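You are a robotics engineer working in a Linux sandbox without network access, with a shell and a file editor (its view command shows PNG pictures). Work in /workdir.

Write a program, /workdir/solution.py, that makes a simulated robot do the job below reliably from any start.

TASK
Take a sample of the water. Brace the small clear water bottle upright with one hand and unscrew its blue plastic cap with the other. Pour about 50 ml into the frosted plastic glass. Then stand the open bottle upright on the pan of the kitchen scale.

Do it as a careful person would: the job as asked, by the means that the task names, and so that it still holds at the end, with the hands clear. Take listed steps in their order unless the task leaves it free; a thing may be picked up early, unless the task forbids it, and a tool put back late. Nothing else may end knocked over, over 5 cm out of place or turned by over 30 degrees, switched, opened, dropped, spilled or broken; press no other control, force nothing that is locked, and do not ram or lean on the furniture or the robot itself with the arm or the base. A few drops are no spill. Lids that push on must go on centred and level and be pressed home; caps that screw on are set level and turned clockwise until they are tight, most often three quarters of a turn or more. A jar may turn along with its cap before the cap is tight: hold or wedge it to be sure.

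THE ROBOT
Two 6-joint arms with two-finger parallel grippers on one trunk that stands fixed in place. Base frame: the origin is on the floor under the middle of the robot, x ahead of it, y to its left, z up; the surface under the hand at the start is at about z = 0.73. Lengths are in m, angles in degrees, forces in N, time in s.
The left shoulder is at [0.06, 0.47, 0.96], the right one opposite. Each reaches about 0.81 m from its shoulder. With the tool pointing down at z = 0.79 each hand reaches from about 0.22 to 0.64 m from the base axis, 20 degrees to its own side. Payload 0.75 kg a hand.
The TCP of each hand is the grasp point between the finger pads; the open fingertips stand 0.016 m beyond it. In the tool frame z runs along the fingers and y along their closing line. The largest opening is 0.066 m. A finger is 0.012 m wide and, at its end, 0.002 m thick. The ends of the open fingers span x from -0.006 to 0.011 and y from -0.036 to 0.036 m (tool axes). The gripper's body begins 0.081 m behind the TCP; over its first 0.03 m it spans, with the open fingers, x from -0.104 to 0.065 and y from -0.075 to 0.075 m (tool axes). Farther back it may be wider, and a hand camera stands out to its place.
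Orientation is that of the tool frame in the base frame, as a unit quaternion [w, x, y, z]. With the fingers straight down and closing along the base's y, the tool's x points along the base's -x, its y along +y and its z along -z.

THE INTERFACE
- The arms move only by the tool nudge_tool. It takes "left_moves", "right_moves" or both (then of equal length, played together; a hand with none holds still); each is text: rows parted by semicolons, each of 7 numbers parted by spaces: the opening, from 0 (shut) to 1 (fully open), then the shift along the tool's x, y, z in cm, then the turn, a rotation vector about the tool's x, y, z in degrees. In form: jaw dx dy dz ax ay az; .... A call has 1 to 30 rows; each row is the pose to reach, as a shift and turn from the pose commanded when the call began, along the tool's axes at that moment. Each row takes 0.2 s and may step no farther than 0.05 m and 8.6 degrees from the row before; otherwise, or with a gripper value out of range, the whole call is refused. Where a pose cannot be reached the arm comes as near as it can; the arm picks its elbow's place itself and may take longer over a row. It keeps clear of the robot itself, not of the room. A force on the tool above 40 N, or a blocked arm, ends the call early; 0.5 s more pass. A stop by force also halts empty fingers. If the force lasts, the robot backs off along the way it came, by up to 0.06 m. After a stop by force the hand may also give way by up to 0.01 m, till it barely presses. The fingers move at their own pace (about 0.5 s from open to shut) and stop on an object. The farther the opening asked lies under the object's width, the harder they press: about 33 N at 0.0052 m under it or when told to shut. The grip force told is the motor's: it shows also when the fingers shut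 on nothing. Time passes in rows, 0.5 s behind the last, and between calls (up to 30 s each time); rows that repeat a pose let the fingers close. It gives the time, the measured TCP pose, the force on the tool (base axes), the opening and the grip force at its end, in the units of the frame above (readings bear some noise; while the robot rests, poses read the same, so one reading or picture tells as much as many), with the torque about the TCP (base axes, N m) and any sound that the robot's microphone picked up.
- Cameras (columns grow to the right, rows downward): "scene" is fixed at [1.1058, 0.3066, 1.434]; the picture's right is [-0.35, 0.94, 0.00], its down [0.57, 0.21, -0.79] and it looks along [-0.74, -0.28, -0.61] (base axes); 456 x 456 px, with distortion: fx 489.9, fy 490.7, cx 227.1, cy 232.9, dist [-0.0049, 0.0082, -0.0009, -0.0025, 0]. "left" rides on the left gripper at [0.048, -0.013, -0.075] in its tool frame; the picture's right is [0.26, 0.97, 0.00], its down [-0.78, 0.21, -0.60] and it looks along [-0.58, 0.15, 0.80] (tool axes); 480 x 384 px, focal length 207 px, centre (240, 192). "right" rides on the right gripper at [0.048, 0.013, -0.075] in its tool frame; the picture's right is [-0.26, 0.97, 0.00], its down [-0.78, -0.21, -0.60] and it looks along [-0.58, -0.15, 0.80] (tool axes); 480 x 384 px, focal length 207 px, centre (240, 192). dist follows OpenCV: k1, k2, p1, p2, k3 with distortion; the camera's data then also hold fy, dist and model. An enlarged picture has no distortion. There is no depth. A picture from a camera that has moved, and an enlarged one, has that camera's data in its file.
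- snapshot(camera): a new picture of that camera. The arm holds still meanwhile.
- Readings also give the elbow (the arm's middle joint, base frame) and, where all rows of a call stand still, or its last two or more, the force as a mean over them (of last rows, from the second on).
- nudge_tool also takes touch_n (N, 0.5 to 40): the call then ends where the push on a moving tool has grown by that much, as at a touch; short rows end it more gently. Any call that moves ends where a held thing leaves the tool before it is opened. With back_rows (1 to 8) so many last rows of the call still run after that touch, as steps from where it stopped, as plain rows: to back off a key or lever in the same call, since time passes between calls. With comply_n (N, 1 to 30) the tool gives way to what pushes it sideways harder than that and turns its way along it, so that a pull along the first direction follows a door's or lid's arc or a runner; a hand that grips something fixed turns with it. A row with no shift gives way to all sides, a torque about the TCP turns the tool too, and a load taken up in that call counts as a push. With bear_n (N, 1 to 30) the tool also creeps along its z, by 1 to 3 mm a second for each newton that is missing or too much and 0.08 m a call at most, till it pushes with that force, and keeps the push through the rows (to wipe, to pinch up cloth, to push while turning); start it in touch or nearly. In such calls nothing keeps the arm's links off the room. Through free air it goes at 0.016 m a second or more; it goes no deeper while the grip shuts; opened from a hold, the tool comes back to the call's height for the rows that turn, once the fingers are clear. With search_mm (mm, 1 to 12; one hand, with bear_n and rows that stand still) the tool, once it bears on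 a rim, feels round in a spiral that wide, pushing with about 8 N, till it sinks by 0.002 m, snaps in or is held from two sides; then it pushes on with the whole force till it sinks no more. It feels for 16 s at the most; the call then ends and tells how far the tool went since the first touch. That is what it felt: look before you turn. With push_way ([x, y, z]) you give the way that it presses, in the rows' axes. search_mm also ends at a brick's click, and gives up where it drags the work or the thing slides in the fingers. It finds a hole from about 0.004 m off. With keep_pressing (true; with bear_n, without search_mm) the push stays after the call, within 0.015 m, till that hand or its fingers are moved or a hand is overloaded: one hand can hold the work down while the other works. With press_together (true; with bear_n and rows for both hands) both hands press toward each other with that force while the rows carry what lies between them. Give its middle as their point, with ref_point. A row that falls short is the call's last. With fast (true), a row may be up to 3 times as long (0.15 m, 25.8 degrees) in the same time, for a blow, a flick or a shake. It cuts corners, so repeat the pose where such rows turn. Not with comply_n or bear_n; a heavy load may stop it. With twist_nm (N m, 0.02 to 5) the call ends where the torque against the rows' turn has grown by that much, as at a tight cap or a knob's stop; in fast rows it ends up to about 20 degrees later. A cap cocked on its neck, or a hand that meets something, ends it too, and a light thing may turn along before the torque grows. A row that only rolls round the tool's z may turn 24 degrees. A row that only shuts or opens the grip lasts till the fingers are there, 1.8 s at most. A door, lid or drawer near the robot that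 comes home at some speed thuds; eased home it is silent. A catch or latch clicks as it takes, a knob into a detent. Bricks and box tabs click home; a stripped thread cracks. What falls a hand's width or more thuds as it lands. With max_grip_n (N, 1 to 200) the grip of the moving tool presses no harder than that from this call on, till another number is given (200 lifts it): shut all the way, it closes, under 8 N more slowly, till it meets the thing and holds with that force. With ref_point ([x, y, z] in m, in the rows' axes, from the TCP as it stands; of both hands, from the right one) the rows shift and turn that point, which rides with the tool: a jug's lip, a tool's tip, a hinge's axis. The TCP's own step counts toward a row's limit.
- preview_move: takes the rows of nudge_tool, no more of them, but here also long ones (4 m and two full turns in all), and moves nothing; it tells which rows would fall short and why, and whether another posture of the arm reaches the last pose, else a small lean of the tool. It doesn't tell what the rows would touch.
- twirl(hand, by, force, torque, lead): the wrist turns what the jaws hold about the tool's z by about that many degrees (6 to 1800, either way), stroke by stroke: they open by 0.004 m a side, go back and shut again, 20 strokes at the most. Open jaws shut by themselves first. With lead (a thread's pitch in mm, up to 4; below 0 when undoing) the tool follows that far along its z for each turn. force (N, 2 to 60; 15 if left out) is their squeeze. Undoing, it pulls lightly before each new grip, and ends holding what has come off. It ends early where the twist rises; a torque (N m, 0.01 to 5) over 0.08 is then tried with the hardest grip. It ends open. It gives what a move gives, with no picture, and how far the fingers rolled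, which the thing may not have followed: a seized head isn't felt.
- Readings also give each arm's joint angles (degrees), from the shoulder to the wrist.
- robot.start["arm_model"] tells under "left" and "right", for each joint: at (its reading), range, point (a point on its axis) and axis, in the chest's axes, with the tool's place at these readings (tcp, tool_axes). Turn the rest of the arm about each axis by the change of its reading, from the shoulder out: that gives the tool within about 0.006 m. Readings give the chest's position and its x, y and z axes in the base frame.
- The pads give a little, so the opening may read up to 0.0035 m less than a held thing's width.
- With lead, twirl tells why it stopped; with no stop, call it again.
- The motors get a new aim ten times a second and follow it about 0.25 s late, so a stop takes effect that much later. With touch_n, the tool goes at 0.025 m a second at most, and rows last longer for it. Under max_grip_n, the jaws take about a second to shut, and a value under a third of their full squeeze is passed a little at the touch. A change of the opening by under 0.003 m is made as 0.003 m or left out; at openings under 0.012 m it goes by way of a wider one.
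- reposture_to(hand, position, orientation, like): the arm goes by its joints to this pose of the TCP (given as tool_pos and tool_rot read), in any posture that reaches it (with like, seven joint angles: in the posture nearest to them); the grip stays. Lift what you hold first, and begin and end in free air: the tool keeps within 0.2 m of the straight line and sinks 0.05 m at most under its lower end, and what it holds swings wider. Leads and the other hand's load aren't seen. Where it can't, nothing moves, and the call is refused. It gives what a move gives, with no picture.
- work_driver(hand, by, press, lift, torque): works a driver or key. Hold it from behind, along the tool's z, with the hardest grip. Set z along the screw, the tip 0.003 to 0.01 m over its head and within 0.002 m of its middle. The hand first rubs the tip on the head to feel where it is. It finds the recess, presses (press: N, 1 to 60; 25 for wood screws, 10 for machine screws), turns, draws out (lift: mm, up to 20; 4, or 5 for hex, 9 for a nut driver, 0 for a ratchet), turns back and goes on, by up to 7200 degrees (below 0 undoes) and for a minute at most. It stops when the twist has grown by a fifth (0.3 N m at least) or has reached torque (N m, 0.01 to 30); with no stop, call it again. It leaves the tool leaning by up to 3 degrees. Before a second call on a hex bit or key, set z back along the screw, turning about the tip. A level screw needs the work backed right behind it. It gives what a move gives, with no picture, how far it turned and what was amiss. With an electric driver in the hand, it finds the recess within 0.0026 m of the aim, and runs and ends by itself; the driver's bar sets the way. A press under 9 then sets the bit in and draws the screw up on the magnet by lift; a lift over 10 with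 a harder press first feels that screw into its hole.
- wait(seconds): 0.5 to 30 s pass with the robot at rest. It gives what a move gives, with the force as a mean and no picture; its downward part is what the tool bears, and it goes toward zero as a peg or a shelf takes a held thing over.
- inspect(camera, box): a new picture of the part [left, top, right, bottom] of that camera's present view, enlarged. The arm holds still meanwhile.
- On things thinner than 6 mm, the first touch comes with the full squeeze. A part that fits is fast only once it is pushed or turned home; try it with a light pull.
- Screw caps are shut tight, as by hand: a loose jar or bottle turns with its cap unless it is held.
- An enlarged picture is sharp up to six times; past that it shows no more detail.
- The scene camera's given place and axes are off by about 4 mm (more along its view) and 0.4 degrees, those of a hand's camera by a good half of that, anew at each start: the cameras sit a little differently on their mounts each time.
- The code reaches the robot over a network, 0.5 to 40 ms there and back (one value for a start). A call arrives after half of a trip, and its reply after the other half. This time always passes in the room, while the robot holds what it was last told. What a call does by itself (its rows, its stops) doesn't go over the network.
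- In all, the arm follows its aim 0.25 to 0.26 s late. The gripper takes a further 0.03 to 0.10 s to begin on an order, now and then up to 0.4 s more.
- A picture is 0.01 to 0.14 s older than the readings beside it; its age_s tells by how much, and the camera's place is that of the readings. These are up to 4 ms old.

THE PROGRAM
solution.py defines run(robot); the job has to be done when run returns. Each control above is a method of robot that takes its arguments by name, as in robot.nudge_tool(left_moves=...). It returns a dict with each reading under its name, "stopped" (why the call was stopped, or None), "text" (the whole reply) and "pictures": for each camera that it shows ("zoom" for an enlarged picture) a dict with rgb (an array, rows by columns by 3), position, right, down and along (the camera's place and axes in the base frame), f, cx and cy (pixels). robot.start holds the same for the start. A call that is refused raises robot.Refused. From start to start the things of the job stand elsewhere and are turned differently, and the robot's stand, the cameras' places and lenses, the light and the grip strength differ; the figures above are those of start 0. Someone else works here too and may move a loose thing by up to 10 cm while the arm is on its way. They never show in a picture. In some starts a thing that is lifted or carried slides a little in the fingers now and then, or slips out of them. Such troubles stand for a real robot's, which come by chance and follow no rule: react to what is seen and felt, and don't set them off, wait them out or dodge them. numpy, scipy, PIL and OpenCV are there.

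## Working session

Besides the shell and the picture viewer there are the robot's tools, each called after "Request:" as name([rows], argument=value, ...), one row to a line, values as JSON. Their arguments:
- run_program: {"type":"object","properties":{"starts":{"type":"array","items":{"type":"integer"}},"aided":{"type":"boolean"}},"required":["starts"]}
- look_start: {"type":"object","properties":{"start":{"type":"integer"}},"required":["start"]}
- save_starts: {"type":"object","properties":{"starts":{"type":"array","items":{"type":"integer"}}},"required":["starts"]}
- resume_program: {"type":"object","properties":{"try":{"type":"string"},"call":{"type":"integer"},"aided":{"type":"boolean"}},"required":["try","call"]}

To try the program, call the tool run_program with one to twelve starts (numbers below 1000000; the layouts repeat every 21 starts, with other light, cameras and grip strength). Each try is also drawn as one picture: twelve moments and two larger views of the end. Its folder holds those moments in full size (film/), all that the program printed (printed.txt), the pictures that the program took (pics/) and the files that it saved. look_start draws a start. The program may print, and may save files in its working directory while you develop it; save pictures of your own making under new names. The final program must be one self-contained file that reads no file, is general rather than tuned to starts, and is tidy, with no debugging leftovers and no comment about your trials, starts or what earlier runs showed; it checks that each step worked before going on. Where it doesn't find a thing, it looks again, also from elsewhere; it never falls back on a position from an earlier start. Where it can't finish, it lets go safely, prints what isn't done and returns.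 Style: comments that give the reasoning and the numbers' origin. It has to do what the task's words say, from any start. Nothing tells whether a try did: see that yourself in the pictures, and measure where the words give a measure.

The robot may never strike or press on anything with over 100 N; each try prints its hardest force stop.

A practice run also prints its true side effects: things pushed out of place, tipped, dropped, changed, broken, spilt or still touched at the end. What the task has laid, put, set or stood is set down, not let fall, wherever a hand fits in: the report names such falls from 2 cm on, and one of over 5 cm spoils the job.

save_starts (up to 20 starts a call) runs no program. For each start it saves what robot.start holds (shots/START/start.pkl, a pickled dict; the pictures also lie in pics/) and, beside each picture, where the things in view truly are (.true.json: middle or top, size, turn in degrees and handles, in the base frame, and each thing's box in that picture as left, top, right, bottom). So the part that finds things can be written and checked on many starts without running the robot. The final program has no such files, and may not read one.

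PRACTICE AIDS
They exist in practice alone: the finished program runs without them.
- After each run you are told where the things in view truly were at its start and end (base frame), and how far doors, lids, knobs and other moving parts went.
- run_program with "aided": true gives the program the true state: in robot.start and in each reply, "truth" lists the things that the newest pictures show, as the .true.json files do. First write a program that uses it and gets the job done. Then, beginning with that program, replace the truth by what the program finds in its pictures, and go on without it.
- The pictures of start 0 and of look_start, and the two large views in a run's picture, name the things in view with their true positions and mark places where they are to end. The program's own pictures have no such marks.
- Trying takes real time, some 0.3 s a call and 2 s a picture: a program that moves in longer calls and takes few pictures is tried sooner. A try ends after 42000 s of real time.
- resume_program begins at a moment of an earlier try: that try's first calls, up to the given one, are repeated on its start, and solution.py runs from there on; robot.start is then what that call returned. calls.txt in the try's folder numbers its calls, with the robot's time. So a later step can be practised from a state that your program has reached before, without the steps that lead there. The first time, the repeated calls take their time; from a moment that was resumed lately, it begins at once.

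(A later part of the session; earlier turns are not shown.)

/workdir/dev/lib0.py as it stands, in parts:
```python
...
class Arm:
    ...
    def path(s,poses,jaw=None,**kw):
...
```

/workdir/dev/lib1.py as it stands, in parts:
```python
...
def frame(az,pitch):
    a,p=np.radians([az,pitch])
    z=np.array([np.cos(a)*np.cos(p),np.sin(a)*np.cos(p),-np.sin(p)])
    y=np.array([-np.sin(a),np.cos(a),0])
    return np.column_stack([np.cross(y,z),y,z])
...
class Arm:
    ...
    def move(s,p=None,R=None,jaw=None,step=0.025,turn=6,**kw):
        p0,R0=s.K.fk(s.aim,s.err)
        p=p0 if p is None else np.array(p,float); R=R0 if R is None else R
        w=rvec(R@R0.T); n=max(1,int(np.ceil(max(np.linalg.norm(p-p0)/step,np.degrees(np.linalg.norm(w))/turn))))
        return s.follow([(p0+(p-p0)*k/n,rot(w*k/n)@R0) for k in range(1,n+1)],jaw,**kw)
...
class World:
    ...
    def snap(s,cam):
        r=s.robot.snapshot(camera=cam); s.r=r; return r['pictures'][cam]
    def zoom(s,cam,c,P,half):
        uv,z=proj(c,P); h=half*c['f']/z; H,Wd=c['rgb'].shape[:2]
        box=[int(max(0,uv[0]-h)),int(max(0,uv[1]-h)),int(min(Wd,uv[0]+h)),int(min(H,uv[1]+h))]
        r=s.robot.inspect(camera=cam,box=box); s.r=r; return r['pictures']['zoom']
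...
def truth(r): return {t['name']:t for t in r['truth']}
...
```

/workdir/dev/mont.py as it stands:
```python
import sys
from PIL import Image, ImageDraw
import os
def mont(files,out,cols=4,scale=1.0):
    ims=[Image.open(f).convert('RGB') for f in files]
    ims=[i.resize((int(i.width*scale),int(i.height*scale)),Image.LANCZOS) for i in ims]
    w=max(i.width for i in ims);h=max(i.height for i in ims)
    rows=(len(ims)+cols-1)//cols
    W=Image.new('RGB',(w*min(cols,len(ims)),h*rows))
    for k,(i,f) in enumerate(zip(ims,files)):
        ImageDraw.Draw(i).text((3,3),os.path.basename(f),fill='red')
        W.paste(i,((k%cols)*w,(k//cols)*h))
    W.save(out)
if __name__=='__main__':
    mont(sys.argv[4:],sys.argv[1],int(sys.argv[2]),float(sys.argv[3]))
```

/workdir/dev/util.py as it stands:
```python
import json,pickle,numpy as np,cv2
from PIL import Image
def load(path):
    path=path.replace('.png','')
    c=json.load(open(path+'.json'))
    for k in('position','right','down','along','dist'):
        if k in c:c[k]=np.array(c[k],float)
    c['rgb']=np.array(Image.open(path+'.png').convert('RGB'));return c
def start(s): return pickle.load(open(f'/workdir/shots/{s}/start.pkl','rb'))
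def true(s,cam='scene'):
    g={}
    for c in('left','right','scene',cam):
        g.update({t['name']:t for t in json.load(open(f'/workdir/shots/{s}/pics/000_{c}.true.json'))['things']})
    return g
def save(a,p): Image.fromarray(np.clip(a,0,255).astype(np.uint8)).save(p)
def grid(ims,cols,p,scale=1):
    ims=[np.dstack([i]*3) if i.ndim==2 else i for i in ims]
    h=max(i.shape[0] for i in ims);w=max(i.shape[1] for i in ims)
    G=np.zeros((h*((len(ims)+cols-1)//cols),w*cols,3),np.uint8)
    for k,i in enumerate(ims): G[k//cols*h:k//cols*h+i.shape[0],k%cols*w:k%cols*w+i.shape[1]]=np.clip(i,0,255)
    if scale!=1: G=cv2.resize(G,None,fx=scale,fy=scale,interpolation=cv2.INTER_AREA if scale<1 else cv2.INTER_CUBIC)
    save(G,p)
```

View /workdir/dev/v.png

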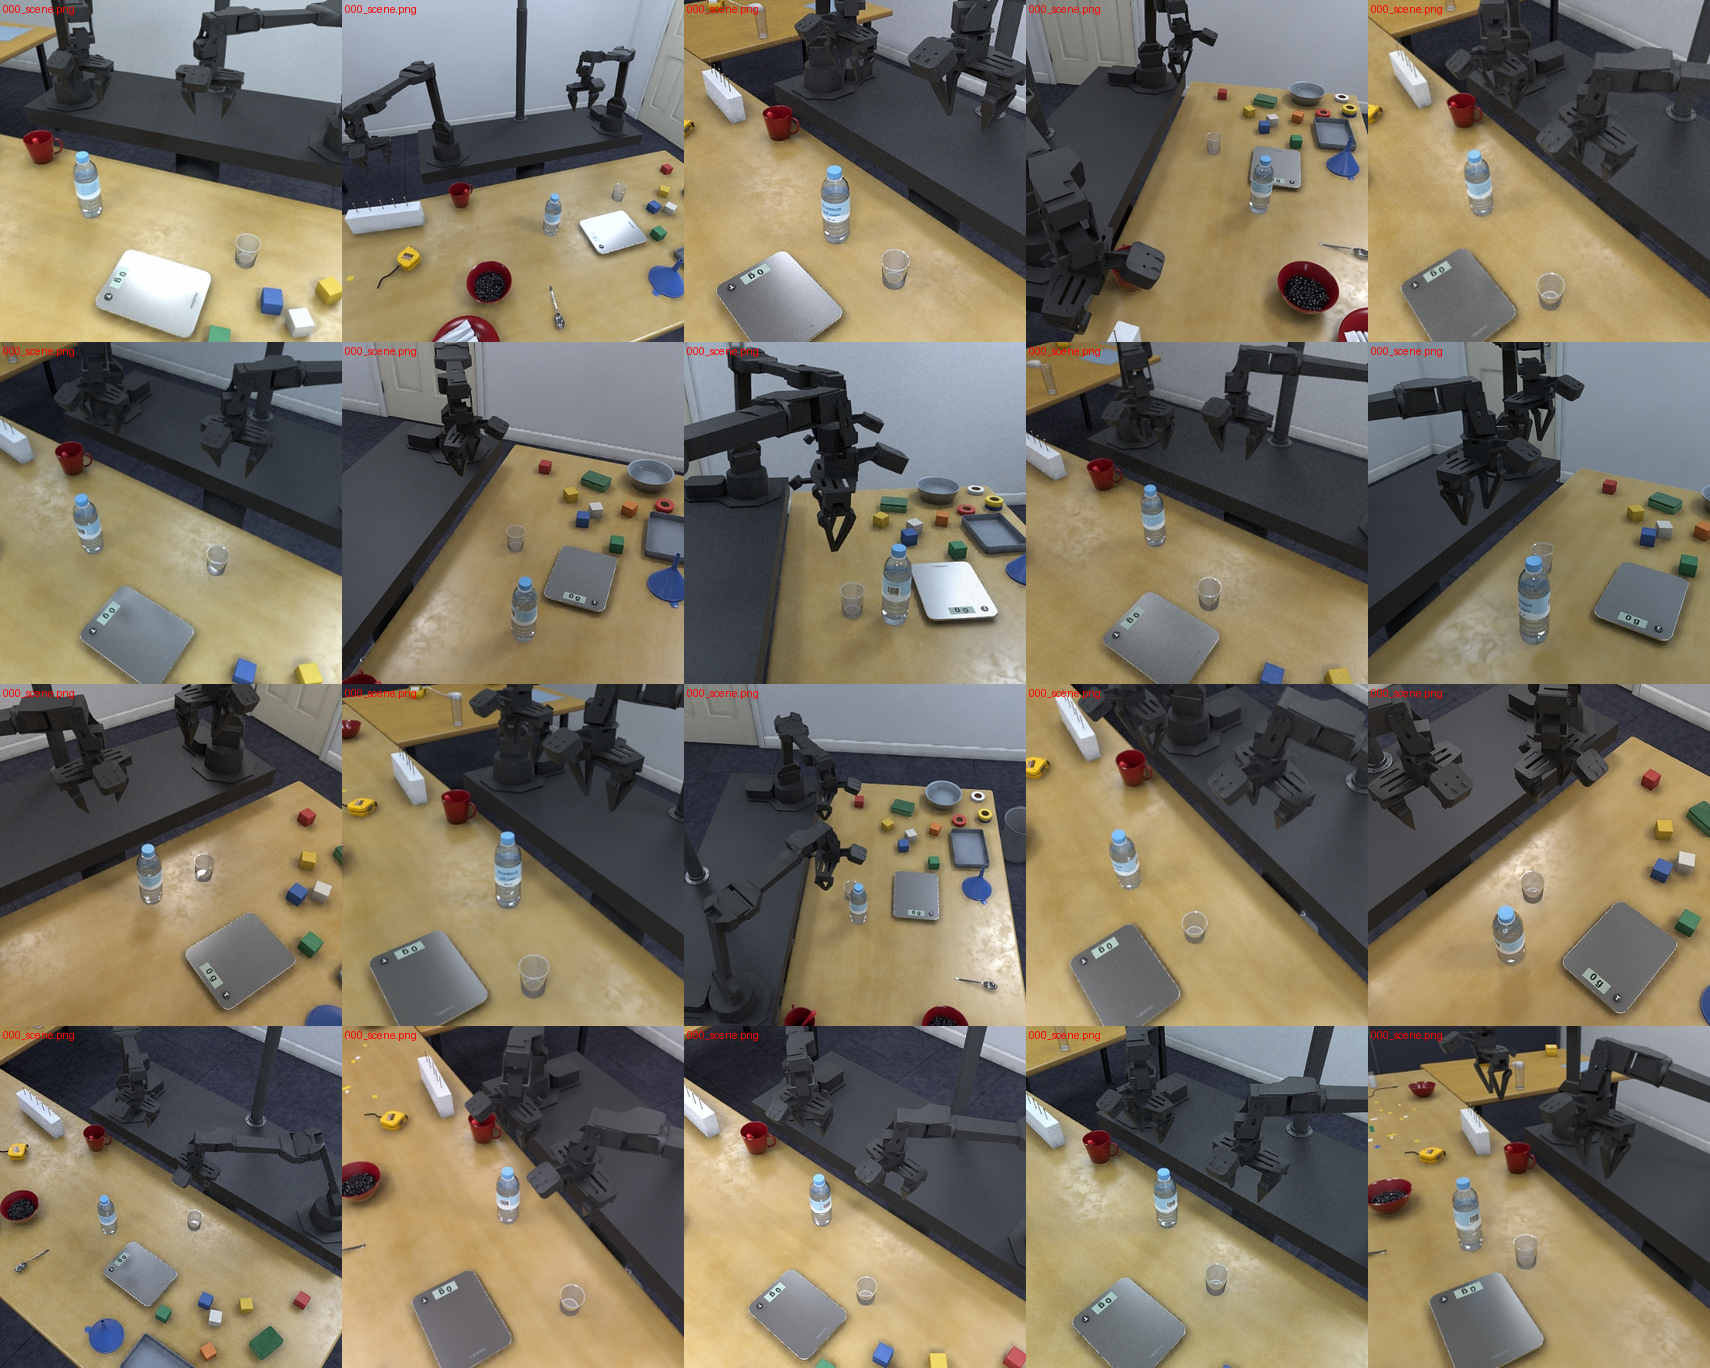

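```bash
cd /workdir; ls runs/008_start8/pics/*.png runs/009_start8/pics/*.png runs/011_start8/pics/*.png | tr '\n' ' '; cat runs/011_start8/calls.txt | cut -c1-110 | tail -75 | head -50; python dev/mont.py dev/v.png 3 1 $(ls runs/008_start8/pics/*_left.png runs/008_start8/pics/*_right.png | head -9) 
```

```text
runs/008_start8/pics/000_left.png runs/008_start8/pics/000_right.png runs/008_start8/pics/000_scene.png runs/008_start8/pics/011_left.png runs/008_start8/pics/013_left.png runs/008_start8/pics/021_left.png runs/008_start8/pics/023_left.png runs/008_start8/pics/026_left.png runs/008_start8/pics/036_right.png runs/008_start8/pics/040_right.png runs/009_start8/pics/047_left.png runs/009_start8/pics/069_right.png runs/009_start8/pics/070_scene.png runs/009_start8/pics/071_left.png runs/009_start8/pics/073_zoom.png runs/009_start8/pics/075_zoom.png runs/009_start8/pics/076_zoom.png runs/009_start8/pics/079_zoom.png runs/009_start8/pics/081_zoom.png runs/009_start8/pics/082_zoom.png runs/009_start8/pics/084_zoom.png runs/009_start8/pics/087_zoom.png runs/009_start8/pics/088_zoom.png runs/009_start8/pics/090_zoom.png runs/009_start8/pics/092_zoom.png runs/009_start8/pics/093_zoom.png runs/009_start8/pics/095_zoom.png runs/009_start8/pics/098_zoom.png runs/009_start8/pics/099_zoom.png runs/009_start8/pics/101_zoom.png runs/009_start8/pics/103_zoom.png runs/009_start8/pics/104_zoom.png runs/009_start8/pics/106_zoom.png runs/009_start8/pics/109_zoom.png runs/009_start8/pics/110_zoom.png runs/009_start8/pics/112_zoom.png runs/009_start8/pics/114_zoom.png runs/009_start8/pics/115_zoom.png runs/009_start8/pics/117_zoom.png runs/009_start8/pics/120_zoom.png runs/009_start8/pics/121_zoom.png runs/009_start8/pics/123_zoom.png runs/009_start8/pics/125_zoom.png runs/009_start8/pics/126_zoom.png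 runs/009_start8/pics/127_left.png runs/009_start8/pics/128_right.png runs/009_start8/pics/129_scene.png runs/009_start8/pics/131_zoom.png runs/009_start8/pics/132_zoom.png runs/011_start8/pics/045_left.png runs/011_start8/pics/055_right.png runs/011_start8/pics/056_scene.png runs/011_start8/pics/058_zoom.png runs/011_start8/pics/059_zoom.png runs/011_start8/pics/061_zoom.png runs/011_start8/pics/062_zoom.png runs/011_start8/pics/065_zoom.png runs/011_start8/pics/067_zoom.png runs/011_start8/pics/069_zoom.png runs/011_start8/pics/070_zoom.png runs/011_start8/pics/072_zoom.png runs/011_start8/pics/075_zoom.png runs/011_start8/pics/077_zoom.png runs/011_start8/pics/078_zoom.png runs/011_start8/pics/080_zoom.png runs/011_start8/pics/082_zoom.png runs/011_start8/pics/084_zoom.png runs/011_start8/pics/085_zoom.png runs/011_start8/pics/088_zoom.png runs/011_start8/pics/090_zoom.png runs/011_start8/pics/092_zoom.png runs/011_start8/pics/093_zoom.png runs/011_start8/pics/095_zoom.png runs/011_start8/pics/098_zoom.png runs/011_start8/pics/100_zoom.png runs/011_start8/pics/101_zoom.png runs/011_start8/pics/103_zoom.png runs/011_start8/pics/105_zoom.png runs/011_start8/pics/107_zoom.png runs/011_start8/pics/108_zoom.png runs/011_start8/pics/111_zoom.png runs/011_start8/pics/113_zoom.png runs/011_start8/pics/115_zoom.png runs/011_start8/pics/116_zoom.png runs/011_start8/pics/119_right.png runs/011_start8/pics/120_zoom.png runs/011_start8/pics/122_right.png runs/011_start8/pics/123_zoom.png runs/011_start8/pics/126_right.png runs/011_start8/pics/127_zoom.png runs/011_start8/pics/130_right.png runs/011_start8/pics/131_zoom.png 39 61.4 s nudge_tool
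40 62.3 s nudge_tool
41 63.2 s nudge_tool
42 65.6 s reposture_to
43 67.5 s nudge_tool
44 67.5 s snapshot
45 67.5 s snapshot
46 70.2 s nudge_tool
47 70.2 s inspect
48 70.2 s inspect
49 71.2 s nudge_tool
50 71.2 s inspect
51 71.2 s inspect
52 72.7 s wait
53 72.7 s inspect
54 74.2 s wait
55 74.2 s inspect
56 75.1 s nudge_tool
57 75.1 s inspect
58 75.1 s inspect
59 76.6 s wait
60 76.6 s inspect
61 78.2 s wait
62 78.2 s inspect
63 78.9 s nudge_tool
64 78.9 s inspect
65 78.9 s inspect
66 80.4 s wait
67 80.4 s inspect
68 81.9 s wait
69 81.9 s inspect
70 82.6 s nudge_tool
71 82.6 s inspect
72 82.6 s inspect
73 84.2 s wait
74 84.2 s inspect
75 85.7 s wait
76 85.7 s inspect
77 86.4 s nudge_tool
78 86.4 s inspect
79 86.4 s inspect
80 87.9 s wait
81 87.9 s inspect
82 89.4 s wait
83 89.4 s inspect
84 90.1 s nudge_tool
85 90.1 s inspect
86 90.1 s inspect
87 91.6 s wait
88 91.6 s inspect
```

View /workdir/dev/v.png

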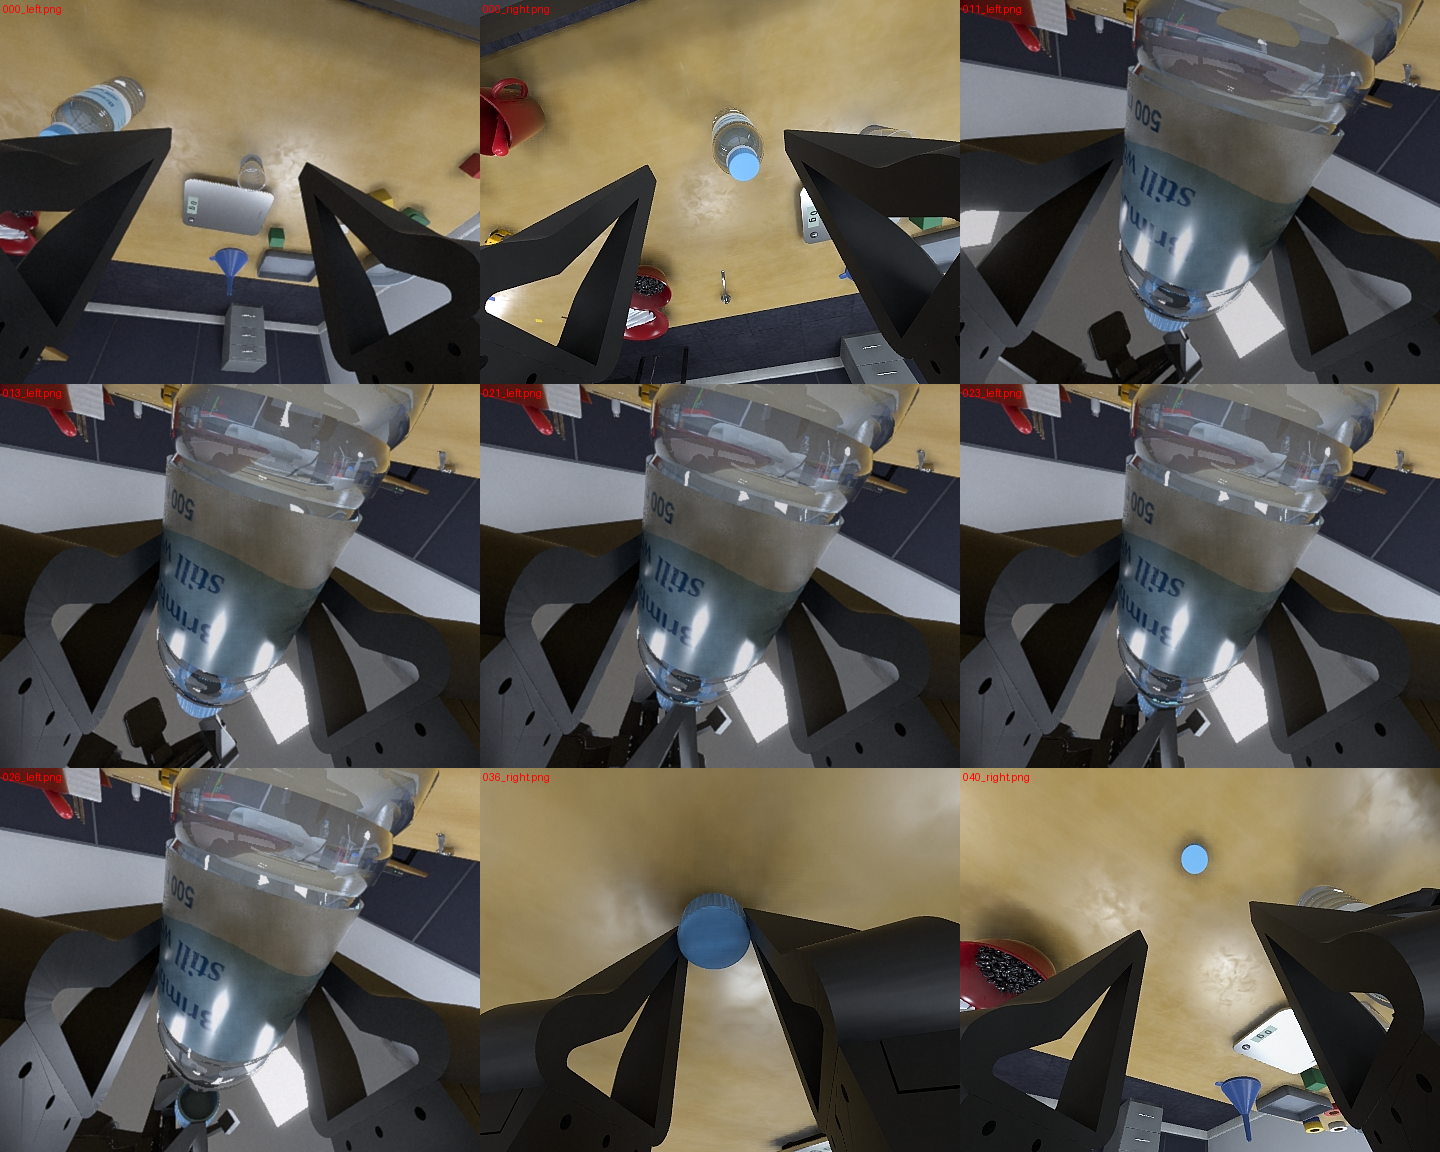

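```bash
cd /workdir; cat > solution.py <<'E'
import sys; sys.path.insert(0,'/workdir/dev')
from lib1 import *
import pickle
def run(robot):
    W=World(robot); g=truth(robot.start); out=[]
    c=robot.start['pictures']['scene']
    G=np.array(g['frosted plastic glass']['centre']); B=np.array(g['bottle cap']['centre']); S=np.array(g['kitchen scale']['centre'])
    for n,P,h in(('glass',G,.09),('cap',B,.06),('scale',S,.2)):
        out.append((n,'scene',W.zoom('scene',c,P,h),truth(W.r)))
    L=W.L
    az=np.degrees(np.arctan2(G[1]-.47,G[0]-.06))
    for daz,back in((0,.08),(60,.13)):
        F=frame(az+daz,90); p=np.r_[G[:2],1.03]+F[:,0]*back
        if p[1]<.03: p[1]=.03
        L.move(p,F); c=W.snap('left'); out.append(('all','left',c,truth(W.r)))
        out.append(('glass','left',W.zoom('left',c,G,.1),truth(W.r)))
    pickle.dump((g,out),open('data.pkl','wb'))
E
```

```text
(no output)
```

Request:
run_program(starts=[0,1,2,3,5,6,7,9,10,12,15,19], aided=true)

```text
start 0: the program ran to its end; ended at 6 s after 9 calls; force stops 0; side effects: none; picture: runs/012_start0/film.png
truly, at the start (base frame, m): still water bottle middle [0.479, -0.165, 0.826], turned -103.0 degrees; frosted plastic glass middle [0.501, 0.269, 0.763], turned -34.0 degrees; kitchen scale pan top [0.66, 0.118, 0.748], turned 0.0 degrees; bottle cap middle [0.479, -0.165, 0.918], turned -103.0 degrees; plastic spoon middle [0.317, -0.446, 0.785], turned -149.0 degrees; large plastic mug middle [0.301, -0.44, 0.773], turned 120.0 degrees; kitchen scale middle [0.66, 0.1, 0.739], turned 0.0 degrees; wooden cube middle [0.605, 0.345, 0.75], turned -78.0 degrees
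truly, at the end (base frame, m): still water bottle middle [0.479, -0.165, 0.826], turned -103.0 degrees; frosted plastic glass middle [0.501, 0.269, 0.763], turned -34.0 degrees; kitchen scale pan top [0.66, 0.118, 0.748], turned 0.0 degrees; bottle cap middle [0.479, -0.165, 0.918], turned -103.0 degrees; plastic spoon middle [0.317, -0.446, 0.785], turned -149.0 degrees; large plastic mug middle [0.301, -0.44, 0.773], turned 120.0 degrees; wooden cube middle [0.605, 0.345, 0.75], turned -78.0 degrees; kitchen scale middle [0.66, 0.1, 0.739], turned 0.0 degrees; wooden cube middle [0.535, 0.46, 0.75], turned -49.0 degrees; wooden cube middle [0.635, 0.405, 0.75], turned -63.0 degrees; wooden cube middle [0.73, 0.262, 0.75], turned -82.0 degrees

start 1: the program crashed; ended at 0 s after 0 calls; force stops 0; side effects: none; picture: runs/012_start1/film.png
truly, at the start (base frame, m): still water bottle middle [0.576, -0.134, 0.826], turned -165.0 degrees; frosted plastic glass middle [0.492, 0.242, 0.763], turned -125.0 degrees; kitchen scale pan top [0.66, 0.118, 0.748], turned 0.0 degrees; steel nail middle [0.353, -0.707, 0.835], turned -97.0 degrees; steel nail middle [0.345, -0.753, 0.835], turned -97.0 degrees; steel nail middle [0.358, -0.663, 0.835], turned -97.0 degrees; steel nail middle [0.341, -0.8, 0.835], turned -97.0 degrees; steel nail middle [0.335, -0.847, 0.835], turned -97.0 degrees; polystyrene foam block middle [0.35, -0.752, 0.776], turned -97.0 degrees; measuring tape hook middle [0.511, -0.669, 0.747], slid to -0.0 (shut 0.0, open 0.045); tape lock slider middle [0.519, -0.697, 0.747], slid to 0.0 (shut 0.0, open 0.007); tape measure middle [0.551, -0.678, 0.747], turned -143.0 degrees; plastic spoon middle [0.317, -0.446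, 0.785], turned -149.0 degrees; large plastic mug middle [0.301, -0.439, 0.773], turned 120.0 degrees; wrist strap middle [0.593, -0.75, 0.736]; yellow tape marker middle [0.559, -0.872, 0.73], turned -101.0 degrees
truly, at the end (base frame, m): still water bottle middle [0.576, -0.134, 0.826], turned -165.0 degrees; frosted plastic glass middle [0.492, 0.242, 0.763], turned -125.0 degrees; kitchen scale pan top [0.66, 0.118, 0.748], turned 0.0 degrees; steel nail middle [0.353, -0.707, 0.835], turned -97.0 degrees; steel nail middle [0.345, -0.753, 0.835], turned -97.0 degrees; steel nail middle [0.358, -0.663, 0.835], turned -97.0 degrees; steel nail middle [0.341, -0.8, 0.835], turned -97.0 degrees; steel nail middle [0.335, -0.847, 0.835], turned -97.0 degrees; polystyrene foam block middle [0.35, -0.752, 0.776], turned -97.0 degrees; measuring tape hook middle [0.511, -0.669, 0.747], slid to -0.0 (shut 0.0, open 0.045); tape lock slider middle [0.519, -0.697, 0.747], slid to 0.0 (shut 0.0, open 0.007); tape measure middle [0.551, -0.678, 0.747], turned -143.0 degrees; plastic spoon middle [0.317, -0.446, 0.785], turned -149.0 degrees; large plastic mug middle [0.301, -0.439, 0.773], turned 120.0 degrees; wrist strap middle [0.593, -0.75, 0.736]; yellow tape marker middle [0.559, -0.872, 0.73], turned -101.0 degrees
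truly, parts that move: measuring tape hook slides from 0 (shut) to 45 (open) mm: -0 at the start, -0 to -0 on the way, -0 at the end; tape lock slider slides from 0 (shut) to 7 (open) mm: 0 at the start, 0 to 0 on the way, 0 at the end
Traceback (most recent call last):
  File "solution.py", line 7, in run
    G=np.array(g['frosted plastic glass']['centre']); B=np.array(g['bottle cap']['centre']); S=np.array(g['kitchen scale']['centre'])
                                                                 ~^^^^^^^^^^^^^^
KeyError: 'bottle cap'

start 2: the program crashed; ended at 0 s after 0 calls; force stops 0; side effects: none; picture: runs/012_start2/film.png
truly, at the start (base frame, m): still water bottle middle [0.403, 0.024, 0.826], turned 120.0 degrees; frosted plastic glass middle [0.393, 0.204, 0.763], turned 175.0 degrees; kitchen scale pan top [0.61, 0.118, 0.748], turned 0.0 degrees; bottle cap middle [0.403, 0.024, 0.918], turned 120.0 degrees; wooden cube middle [0.555, 0.345, 0.75], turned -78.0 degrees
truly, at the end (base frame, m): still water bottle middle [0.403, 0.024, 0.826], turned 120.0 degrees; frosted plastic glass middle [0.393, 0.204, 0.763], turned 175.0 degrees; kitchen scale pan top [0.61, 0.118, 0.748], turned 0.0 degrees; bottle cap middle [0.403, 0.024, 0.918], turned 120.0 degrees; wooden cube middle [0.555, 0.345, 0.75], turned -78.0 degrees
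Traceback (most recent call last):
  File "solution.py", line 7, in run
    G=np.array(g['frosted plastic glass']['centre']); B=np.array(g['bottle cap']['centre']); S=np.array(g['kitchen scale']['centre'])
                                                                                                        ~^^^^^^^^^^^^^^^^^
KeyError: 'kitchen scale'

start 3: the program crashed; ended at 0 s after 0 calls; force stops 0; side effects: none; picture: runs/012_start3/film.png
truly, at the start (base frame, m): still water bottle middle [0.563, -0.117, 0.826], turned 83.0 degrees; frosted plastic glass middle [0.376, 0.169, 0.763], turned -99.0 degrees; kitchen scale pan top [0.61, 0.118, 0.748], turned 0.0 degrees; steel nail middle [0.303, -0.707, 0.835], turned -97.0 degrees; steel nail middle [0.295, -0.753, 0.835], turned -97.0 degrees; steel nail middle [0.308, -0.663, 0.835], turned -97.0 degrees; steel nail middle [0.291, -0.8, 0.835], turned -97.0 degrees; steel nail middle [0.285, -0.847, 0.835], turned -97.0 degrees; polystyrene foam block middle [0.3, -0.752, 0.776], turned -97.0 degrees; tape lock slider middle [0.469, -0.697, 0.747], slid to 0.0 (shut 0.0, open 0.007); tape measure middle [0.501, -0.678, 0.747], turned -143.0 degrees; bottle cap middle [0.563, -0.117, 0.918], turned 83.0 degrees; wrist strap middle [0.543, -0.75, 0.736]; yellow tape marker middle [0.509, -0.872, 0.73], turned -101.0 degrees; large plastic mug middle [0.251, -0.439, 0.773], turned 120.0 degrees
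truly, at the end (base frame, m): still water bottle middle [0.563, -0.117, 0.826], turned 83.0 degrees; frosted plastic glass middle [0.376, 0.169, 0.763], turned -99.0 degrees; kitchen scale pan top [0.61, 0.118, 0.748], turned 0.0 degrees; steel nail middle [0.303, -0.707, 0.835], turned -97.0 degrees; steel nail middle [0.295, -0.753, 0.835], turned -97.0 degrees; steel nail middle [0.308, -0.663, 0.835], turned -97.0 degrees; steel nail middle [0.291, -0.8, 0.835], turned -97.0 degrees; steel nail middle [0.285, -0.847, 0.835], turned -97.0 degrees; polystyrene foam block middle [0.3, -0.752, 0.776], turned -97.0 degrees; tape lock slider middle [0.469, -0.697, 0.747], slid to 0.0 (shut 0.0, open 0.007); tape measure middle [0.501, -0.678, 0.747], turned -143.0 degrees; bottle cap middle [0.563, -0.117, 0.918], turned 83.0 degrees; wrist strap middle [0.543, -0.75, 0.736]; yellow tape marker middle [0.509, -0.872, 0.73], turned -101.0 degrees; large plastic mug middle [0.251, -0.439, 0.773], turned 120.0 degrees
truly, parts that move: tape lock slider slides from 0 (shut) to 7 (open) mm: 0 at the start, 0 to 0 on the way, 0 at the end
Traceback (most recent call last):
  File "solution.py", line 7, in run
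    G=np.array(g['frosted plastic glass']['centre']); B=np.array(g['bottle cap']['centre']); S=np.array(g['kitchen scale']['centre'])
                                                                                                        ~^^^^^^^^^^^^^^^^^
KeyError: 'kitchen scale'

start 5: the program ran to its end; ended at 5 s after 9 calls; force stops 0; side effects: none; picture: runs/012_start5/film.png
truly, at the start (base frame, m): still water bottle middle [0.523, -0.162, 0.826], turned -37.0 degrees; frosted plastic glass middle [0.394, 0.16, 0.763], turned 140.0 degrees; kitchen scale pan top [0.66, 0.118, 0.748], turned 0.0 degrees; bottle cap middle [0.523, -0.162, 0.918], turned -37.0 degrees; plastic spoon middle [0.317, -0.446, 0.785], turned -149.0 degrees; large plastic mug middle [0.301, -0.44, 0.773], turned 120.0 degrees; kitchen scale middle [0.66, 0.1, 0.739], turned 0.0 degrees; wooden cube middle [0.605, 0.345, 0.75], turned -78.0 degrees
truly, at the end (base frame, m): still water bottle middle [0.523, -0.162, 0.826], turned -37.0 degrees; frosted plastic glass middle [0.394, 0.16, 0.763], turned 140.0 degrees; kitchen scale pan top [0.66, 0.118, 0.748], turned 0.0 degrees; bottle cap middle [0.523, -0.162, 0.918], turned -37.0 degrees; plastic spoon middle [0.317, -0.446, 0.785], turned -149.0 degrees; large plastic mug middle [0.301, -0.44, 0.773], turned 120.0 degrees

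start 6: the program crashed; ended at 0 s after 0 calls; force stops 0; side effects: none; picture: runs/012_start6/film.png
truly, at the start (base frame, m): still water bottle middle [0.515, -0.133, 0.826], turned 177.0 degrees; frosted plastic glass middle [0.387, 0.165, 0.763], turned -132.0 degrees; kitchen scale pan top [0.61, 0.118, 0.748], turned 0.0 degrees; steel nail middle [0.307, -0.664, 0.835], turned -97.0 degrees; steel nail middle [0.29, -0.8, 0.835], turned -97.0 degrees; steel nail middle [0.285, -0.847, 0.835], turned -97.0 degrees; polystyrene foam block middle [0.299, -0.752, 0.776], turned -97.0 degrees; bottle cap middle [0.515, -0.133, 0.918], turned 177.0 degrees; tape lock slider middle [0.469, -0.698, 0.747], slid to 0.0 (shut 0.0, open 0.007); tape measure middle [0.501, -0.679, 0.747], turned -143.0 degrees; plastic spoon middle [0.267, -0.446, 0.785], turned -149.0 degrees; wrist strap middle [0.542, -0.75, 0.736]; yellow tape marker middle [0.508, -0.873, 0.73], turned -101.0 degrees; large plastic mug middle [0.251, -0.44, 0.773], turned 120.0 degrees
truly, at the end (base frame, m): still water bottle middle [0.515, -0.133, 0.826], turned 177.0 degrees; frosted plastic glass middle [0.387, 0.165, 0.763], turned -132.0 degrees; kitchen scale pan top [0.61, 0.118, 0.748], turned 0.0 degrees; steel nail middle [0.307, -0.664, 0.835], turned -97.0 degrees; steel nail middle [0.29, -0.8, 0.835], turned -97.0 degrees; steel nail middle [0.285, -0.847, 0.835], turned -97.0 degrees; polystyrene foam block middle [0.299, -0.752, 0.776], turned -97.0 degrees; bottle cap middle [0.515, -0.133, 0.918], turned 177.0 degrees; tape lock slider middle [0.469, -0.698, 0.747], slid to 0.0 (shut 0.0, open 0.007); tape measure middle [0.501, -0.679,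 0.747], turned -143.0 degrees; plastic spoon middle [0.267, -0.446, 0.785], turned -149.0 degrees; wrist strap middle [0.542, -0.75, 0.736]; yellow tape marker middle [0.508, -0.873, 0.73], turned -101.0 degrees; large plastic mug middle [0.251, -0.44, 0.773], turned 120.0 degrees
truly, parts that move: tape lock slider slides from 0 (shut) to 7 (open) mm: 0 at the start, 0 to 0 on the way, 0 at the end
Traceback (most recent call last):
  File "solution.py", line 7, in run
    G=np.array(g['frosted plastic glass']['centre']); B=np.array(g['bottle cap']['centre']); S=np.array(g['kitchen scale']['centre'])
                                                                                                        ~^^^^^^^^^^^^^^^^^
KeyError: 'kitchen scale'

start 7: the program ran to its end; ended at 6 s after 9 calls; force stops 0; side effects: none; picture: runs/012_start7/film.png
truly, at the start (base frame, m): still water bottle middle [0.453, -0.029, 0.826], turned -159.0 degrees; frosted plastic glass middle [0.357, 0.0, 0.763], turned 53.0 degrees; kitchen scale pan top [0.61, 0.068, 0.748], turned 0.0 degrees; bottle cap middle [0.453, -0.029, 0.918], turned -159.0 degrees; wooden cube middle [0.555, 0.295, 0.75], turned -78.0 degrees; plastic spoon middle [0.267, -0.496, 0.785], turned -149.0 degrees; kitchen scale middle [0.61, 0.05, 0.739], turned 0.0 degrees; wooden cube middle [0.485, 0.41, 0.75], turned -49.0 degrees; wooden cube middle [0.585, 0.355, 0.75], turned -63.0 degrees; large plastic mug middle [0.251, -0.49, 0.773], turned 120.0 degrees
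truly, at the end (base frame, m): still water bottle middle [0.453, -0.029, 0.826], turned -159.0 degrees; frosted plastic glass middle [0.357, 0.0, 0.763], turned 53.0 degrees; kitchen scale pan top [0.61, 0.068, 0.748], turned 0.0 degrees; bottle cap middle [0.453, -0.029, 0.918], turned -159.0 degrees; plastic spoon middle [0.267, -0.496, 0.785], turned -149.0 degrees; large plastic mug middle [0.251, -0.49, 0.773], turned 120.0 degrees

start 9: the program ran to its end; ended at 6 s after 9 calls; force stops 0; side effects: none; picture: runs/012_start9/film.png
truly, at the start (base frame, m): still water bottle middle [0.437, -0.057, 0.826], turned -22.0 degrees; frosted plastic glass middle [0.348, 0.144, 0.763], turned 109.0 degrees; kitchen scale pan top [0.61, 0.168, 0.748], turned 0.0 degrees; bottle cap middle [0.437, -0.057, 0.918], turned -22.0 degrees; plastic spoon middle [0.267, -0.396, 0.785], turned -149.0 degrees; large plastic mug middle [0.251, -0.39, 0.773], turned 120.0 degrees; kitchen scale middle [0.61, 0.15, 0.739], turned 0.0 degrees
truly, at the end (base frame, m): still water bottle middle [0.437, -0.057, 0.826], turned -22.0 degrees; frosted plastic glass middle [0.348, 0.144, 0.763], turned 109.0 degrees; kitchen scale pan top [0.61, 0.168, 0.748], turned 0.0 degrees; bottle cap middle [0.437, -0.057, 0.918], turned -22.0 degrees; plastic spoon middle [0.267, -0.396, 0.785], turned -149.0 degrees; large plastic mug middle [0.251, -0.39, 0.773], turned 120.0 degrees

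start 10: the program crashed; ended at 0 s after 0 calls; force stops 0; side effects: none; picture: runs/012_start10/film.png
truly, at the start (base frame, m): still water bottle middle [0.335, 0.016, 0.826], turned -153.0 degrees; frosted plastic glass middle [0.353, 0.18, 0.763], turned 109.0 degrees; kitchen scale pan top [0.61, 0.118, 0.748], turned 0.0 degrees; bottle cap middle [0.335, 0.016, 0.918], turned -153.0 degrees
truly, at the end (base frame, m): still water bottle middle [0.335, 0.016, 0.826], turned -153.0 degrees; frosted plastic glass middle [0.353, 0.18, 0.763], turned 109.0 degrees; kitchen scale pan top [0.61, 0.118, 0.748], turned 0.0 degrees; bottle cap middle [0.335, 0.016, 0.918], turned -153.0 degrees
Traceback (most recent call last):
  File "solution.py", line 7, in run
    G=np.array(g['frosted plastic glass']['centre']); B=np.array(g['bottle cap']['centre']); S=np.array(g['kitchen scale']['centre'])
                                                                                                        ~^^^^^^^^^^^^^^^^^
KeyError: 'kitchen scale'

start 12: the program crashed; ended at 0 s after 0 calls; force stops 0; side effects: none; picture: runs/012_start12/film.png
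truly, at the start (base frame, m): still water bottle middle [0.397, -0.067, 0.826], turned 95.0 degrees; frosted plastic glass middle [0.362, 0.029, 0.763], turned -117.0 degrees; kitchen scale pan top [0.61, 0.068, 0.748], turned 0.0 degrees; bottle cap middle [0.397, -0.067, 0.918], turned 95.0 degrees; plastic spoon middle [0.267, -0.496, 0.785], turned -149.0 degrees
truly, at the end (base frame, m): still water bottle middle [0.397, -0.067, 0.826], turned 95.0 degrees; frosted plastic glass middle [0.362, 0.029, 0.763], turned -117.0 degrees; kitchen scale pan top [0.61, 0.068, 0.748], turned 0.0 degrees; bottle cap middle [0.397, -0.067, 0.918], turned 95.0 degrees; plastic spoon middle [0.267, -0.496, 0.785], turned -149.0 degrees
Traceback (most recent call last):
  File "solution.py", line 7, in run
    G=np.array(g['frosted plastic glass']['centre']); B=np.array(g['bottle cap']['centre']); S=np.array(g['kitchen scale']['centre'])
                                                                                                        ~^^^^^^^^^^^^^^^^^
KeyError: 'kitchen scale'

start 15: the program ran to its end; ended at 6 s after 9 calls; force stops 0; side effects: none; picture: runs/012_start15/film.png
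truly, at the start (base frame, m): still water bottle middle [0.537, -0.165, 0.826], turned -115.0 degrees; frosted plastic glass middle [0.326, 0.076, 0.763], turned 106.0 degrees; kitchen scale pan top [0.61, 0.068, 0.748], turned 0.0 degrees; bottle cap middle [0.537, -0.165, 0.918], turned -115.0 degrees; kitchen scale middle [0.61, 0.05, 0.739], turned 0.0 degrees; wooden cube middle [0.555, 0.295, 0.75], turned -78.0 degrees; plastic spoon middle [0.267, -0.496, 0.785], turned -149.0 degrees; kitchen scale tare button middle [0.665, -0.036, 0.749], slid to -0.0 (shut 0.0, open 0.002)
truly, at the end (base frame, m): still water bottle middle [0.537, -0.165, 0.826], turned -115.0 degrees; frosted plastic glass middle [0.326, 0.076, 0.763], turned 106.0 degrees; kitchen scale pan top [0.61, 0.068, 0.748], turned 0.0 degrees; bottle cap middle [0.537, -0.165, 0.918], turned -115.0 degrees; plastic spoon middle [0.267, -0.496, 0.785], turned -149.0 degrees
truly, parts that move: kitchen scale tare button slides from 0 (shut) to 2 (open) mm: -0 at the start, -0 to -0 on the way, -0 at the end

start 19: the program ran to its end; ended at 6 s after 9 calls; force stops 0; side effects: none; picture: runs/012_start19/film.png
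truly, at the start (base frame, m): still water bottle middle [0.546, -0.194, 0.826], turned 61.0 degrees; frosted plastic glass middle [0.452, -0.067, 0.763], turned 159.0 degrees; kitchen scale pan top [0.61, 0.068, 0.748], turned 0.0 degrees; bottle cap middle [0.546, -0.194, 0.918], turned 61.0 degrees; plastic spoon middle [0.267, -0.496, 0.785], turned -149.0 degrees; kitchen scale middle [0.61, 0.05, 0.739], turned 0.0 degrees; large plastic mug middle [0.251, -0.489, 0.773], turned 120.0 degrees; kitchen scale tare button middle [0.665, -0.036, 0.749], slid to -0.0 (shut 0.0, open 0.002)
truly, at the end (base frame, m): still water bottle middle [0.546, -0.194, 0.826], turned 61.0 degrees; frosted plastic glass middle [0.452, -0.067, 0.763], turned 159.0 degrees; kitchen scale pan top [0.61, 0.068, 0.748], turned 0.0 degrees; bottle cap middle [0.546, -0.194, 0.918], turned 61.0 degrees; plastic spoon middle [0.267, -0.496, 0.785], turned -149.0 degrees; large plastic mug middle [0.251, -0.489, 0.773], turned 120.0 degrees; kitchen scale middle [0.61, 0.05, 0.739], turned 0.0 degrees; kitchen scale tare button middle [0.665, -0.036, 0.749], slid to -0.0 (shut 0.0, open 0.002)
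truly, parts that move: kitchen scale tare button slides from 0 (shut) to 2 (open) mm: -0 at the start, -0 to -0 on the way, -0 at the end
IK miss 0.006610595872697061 [0.38734437 0.0333443  1.02866186]
IK miss 0.008583153691721523 [0.39317354 0.03222954 1.02910791]
IK miss 0.012317153161432339 [0.3990027  0.03111477 1.02955395]
IK miss 0.016089110328172024 [0.40483186 0.03       1.03      ]
```

```bash
cd /workdir; python - <<'E'
import sys; sys.path.insert(0,'dev')
from util import *
ims=[]
for s in (0,5,7,9,15,19):
    g,out=pickle.load(open(f'runs/012_start{s}/data.pkl','rb'))
    for n,cam,c,t in out:
        if n!='all':
            if s==0: print(n,cam,c['rgb'].shape,c['f'],c['cx'],c['cy'],c['along'],[k for k in c])
            h,w=c['rgb'].shape[:2]; ims.append(cv2.resize(c['rgb'],(300*w//max(h,w),300*h//max(h,w)),interpolation=cv2.INTER_AREA))
grid(ims,5,'dev/v.png')
print(start(0)['pictures']['scene']['along'],[k for k in start(3)['pictures']['scene']],[ (start(s)['pictures']['left']['f'],start(s)['pictures']['left'].get('dist'),start(s)['pictures']['left']['rgb'].shape) for s in range(0,40,5)],[start(s)['pictures']['scene'].get('dist') for s in range(0,40,4)])
E
```

```text
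glass scene (456, 456, 3) 2184.1 -216.9 -227.9 [-0.7441 -0.2784 -0.6073] ['position', 'right', 'down', 'along', 'f', 'cx', 'cy', 'age_s', 'rgb']
cap scene (456, 456, 3) 3496.3 1083.4 412.0 [-0.7441 -0.2784 -0.6073] ['position', 'right', 'down', 'along', 'f', 'cx', 'cy', 'age_s', 'rgb']
scale scene (456, 456, 3) 922.0 270.7 17.5 [-0.7441 -0.2784 -0.6073] ['position', 'right', 'down', 'along', 'f', 'cx', 'cy', 'age_s', 'rgb']
glass left (384, 480, 3) 673.1 279.1 393.8 [ 0.5897 -0.1026 -0.8011] ['position', 'right', 'down', 'along', 'f', 'cx', 'cy', 'age_s', 'rgb']
glass left (384, 480, 3) 728.7 305.2 324.1 [ 0.3852  0.4593 -0.8004] ['position', 'right', 'down', 'along', 'f', 'cx', 'cy', 'age_s', 'rgb']
[-0.7441 -0.2784 -0.6073] ['position', 'right', 'down', 'along', 'f', 'cx', 'cy', 'fy', 'dist', 'model', 'age_s', 'rgb'] [(206.8, None, (384, 480, 3)), (206.8, None, (384, 480, 3)), (206.8, None, (384, 480, 3)), (206.8, None, (384, 480, 3)), (206.8, None, (384, 480, 3)), (206.8, None, (384, 480, 3)), (206.8, None, (384, 480, 3)), (206.8, None, (384, 480, 3))] [array([-0.0049,  0.0082, -0.0009, -0.0025,  0.    ]), array([-0.0049,  0.0082, -0.0009, -0.0025,  0.    ]), array([-0.0049,  0.0082, -0.0009, -0.0025,  0.    ]), array([-0.0049,  0.0082, -0.0009, -0.0025,  0.    ]), array([-0.0049,  0.0082, -0.0009, -0.0025,  0.    ]), array([-0.0049,  0.0082, -0.0009, -0.0025,  0.    ]), array([-0.0049,  0.0082, -0.0009, -0.0025,  0.    ]), array([-0.0049,  0.0082, -0.0009, -0.0025,  0.    ]), array([-0.0049,  0.0082, -0.0009, -0.0025,  0.    ]), array([-0.0049,  0.0082, -0.0009, -0.0025,  0.    ])]
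```

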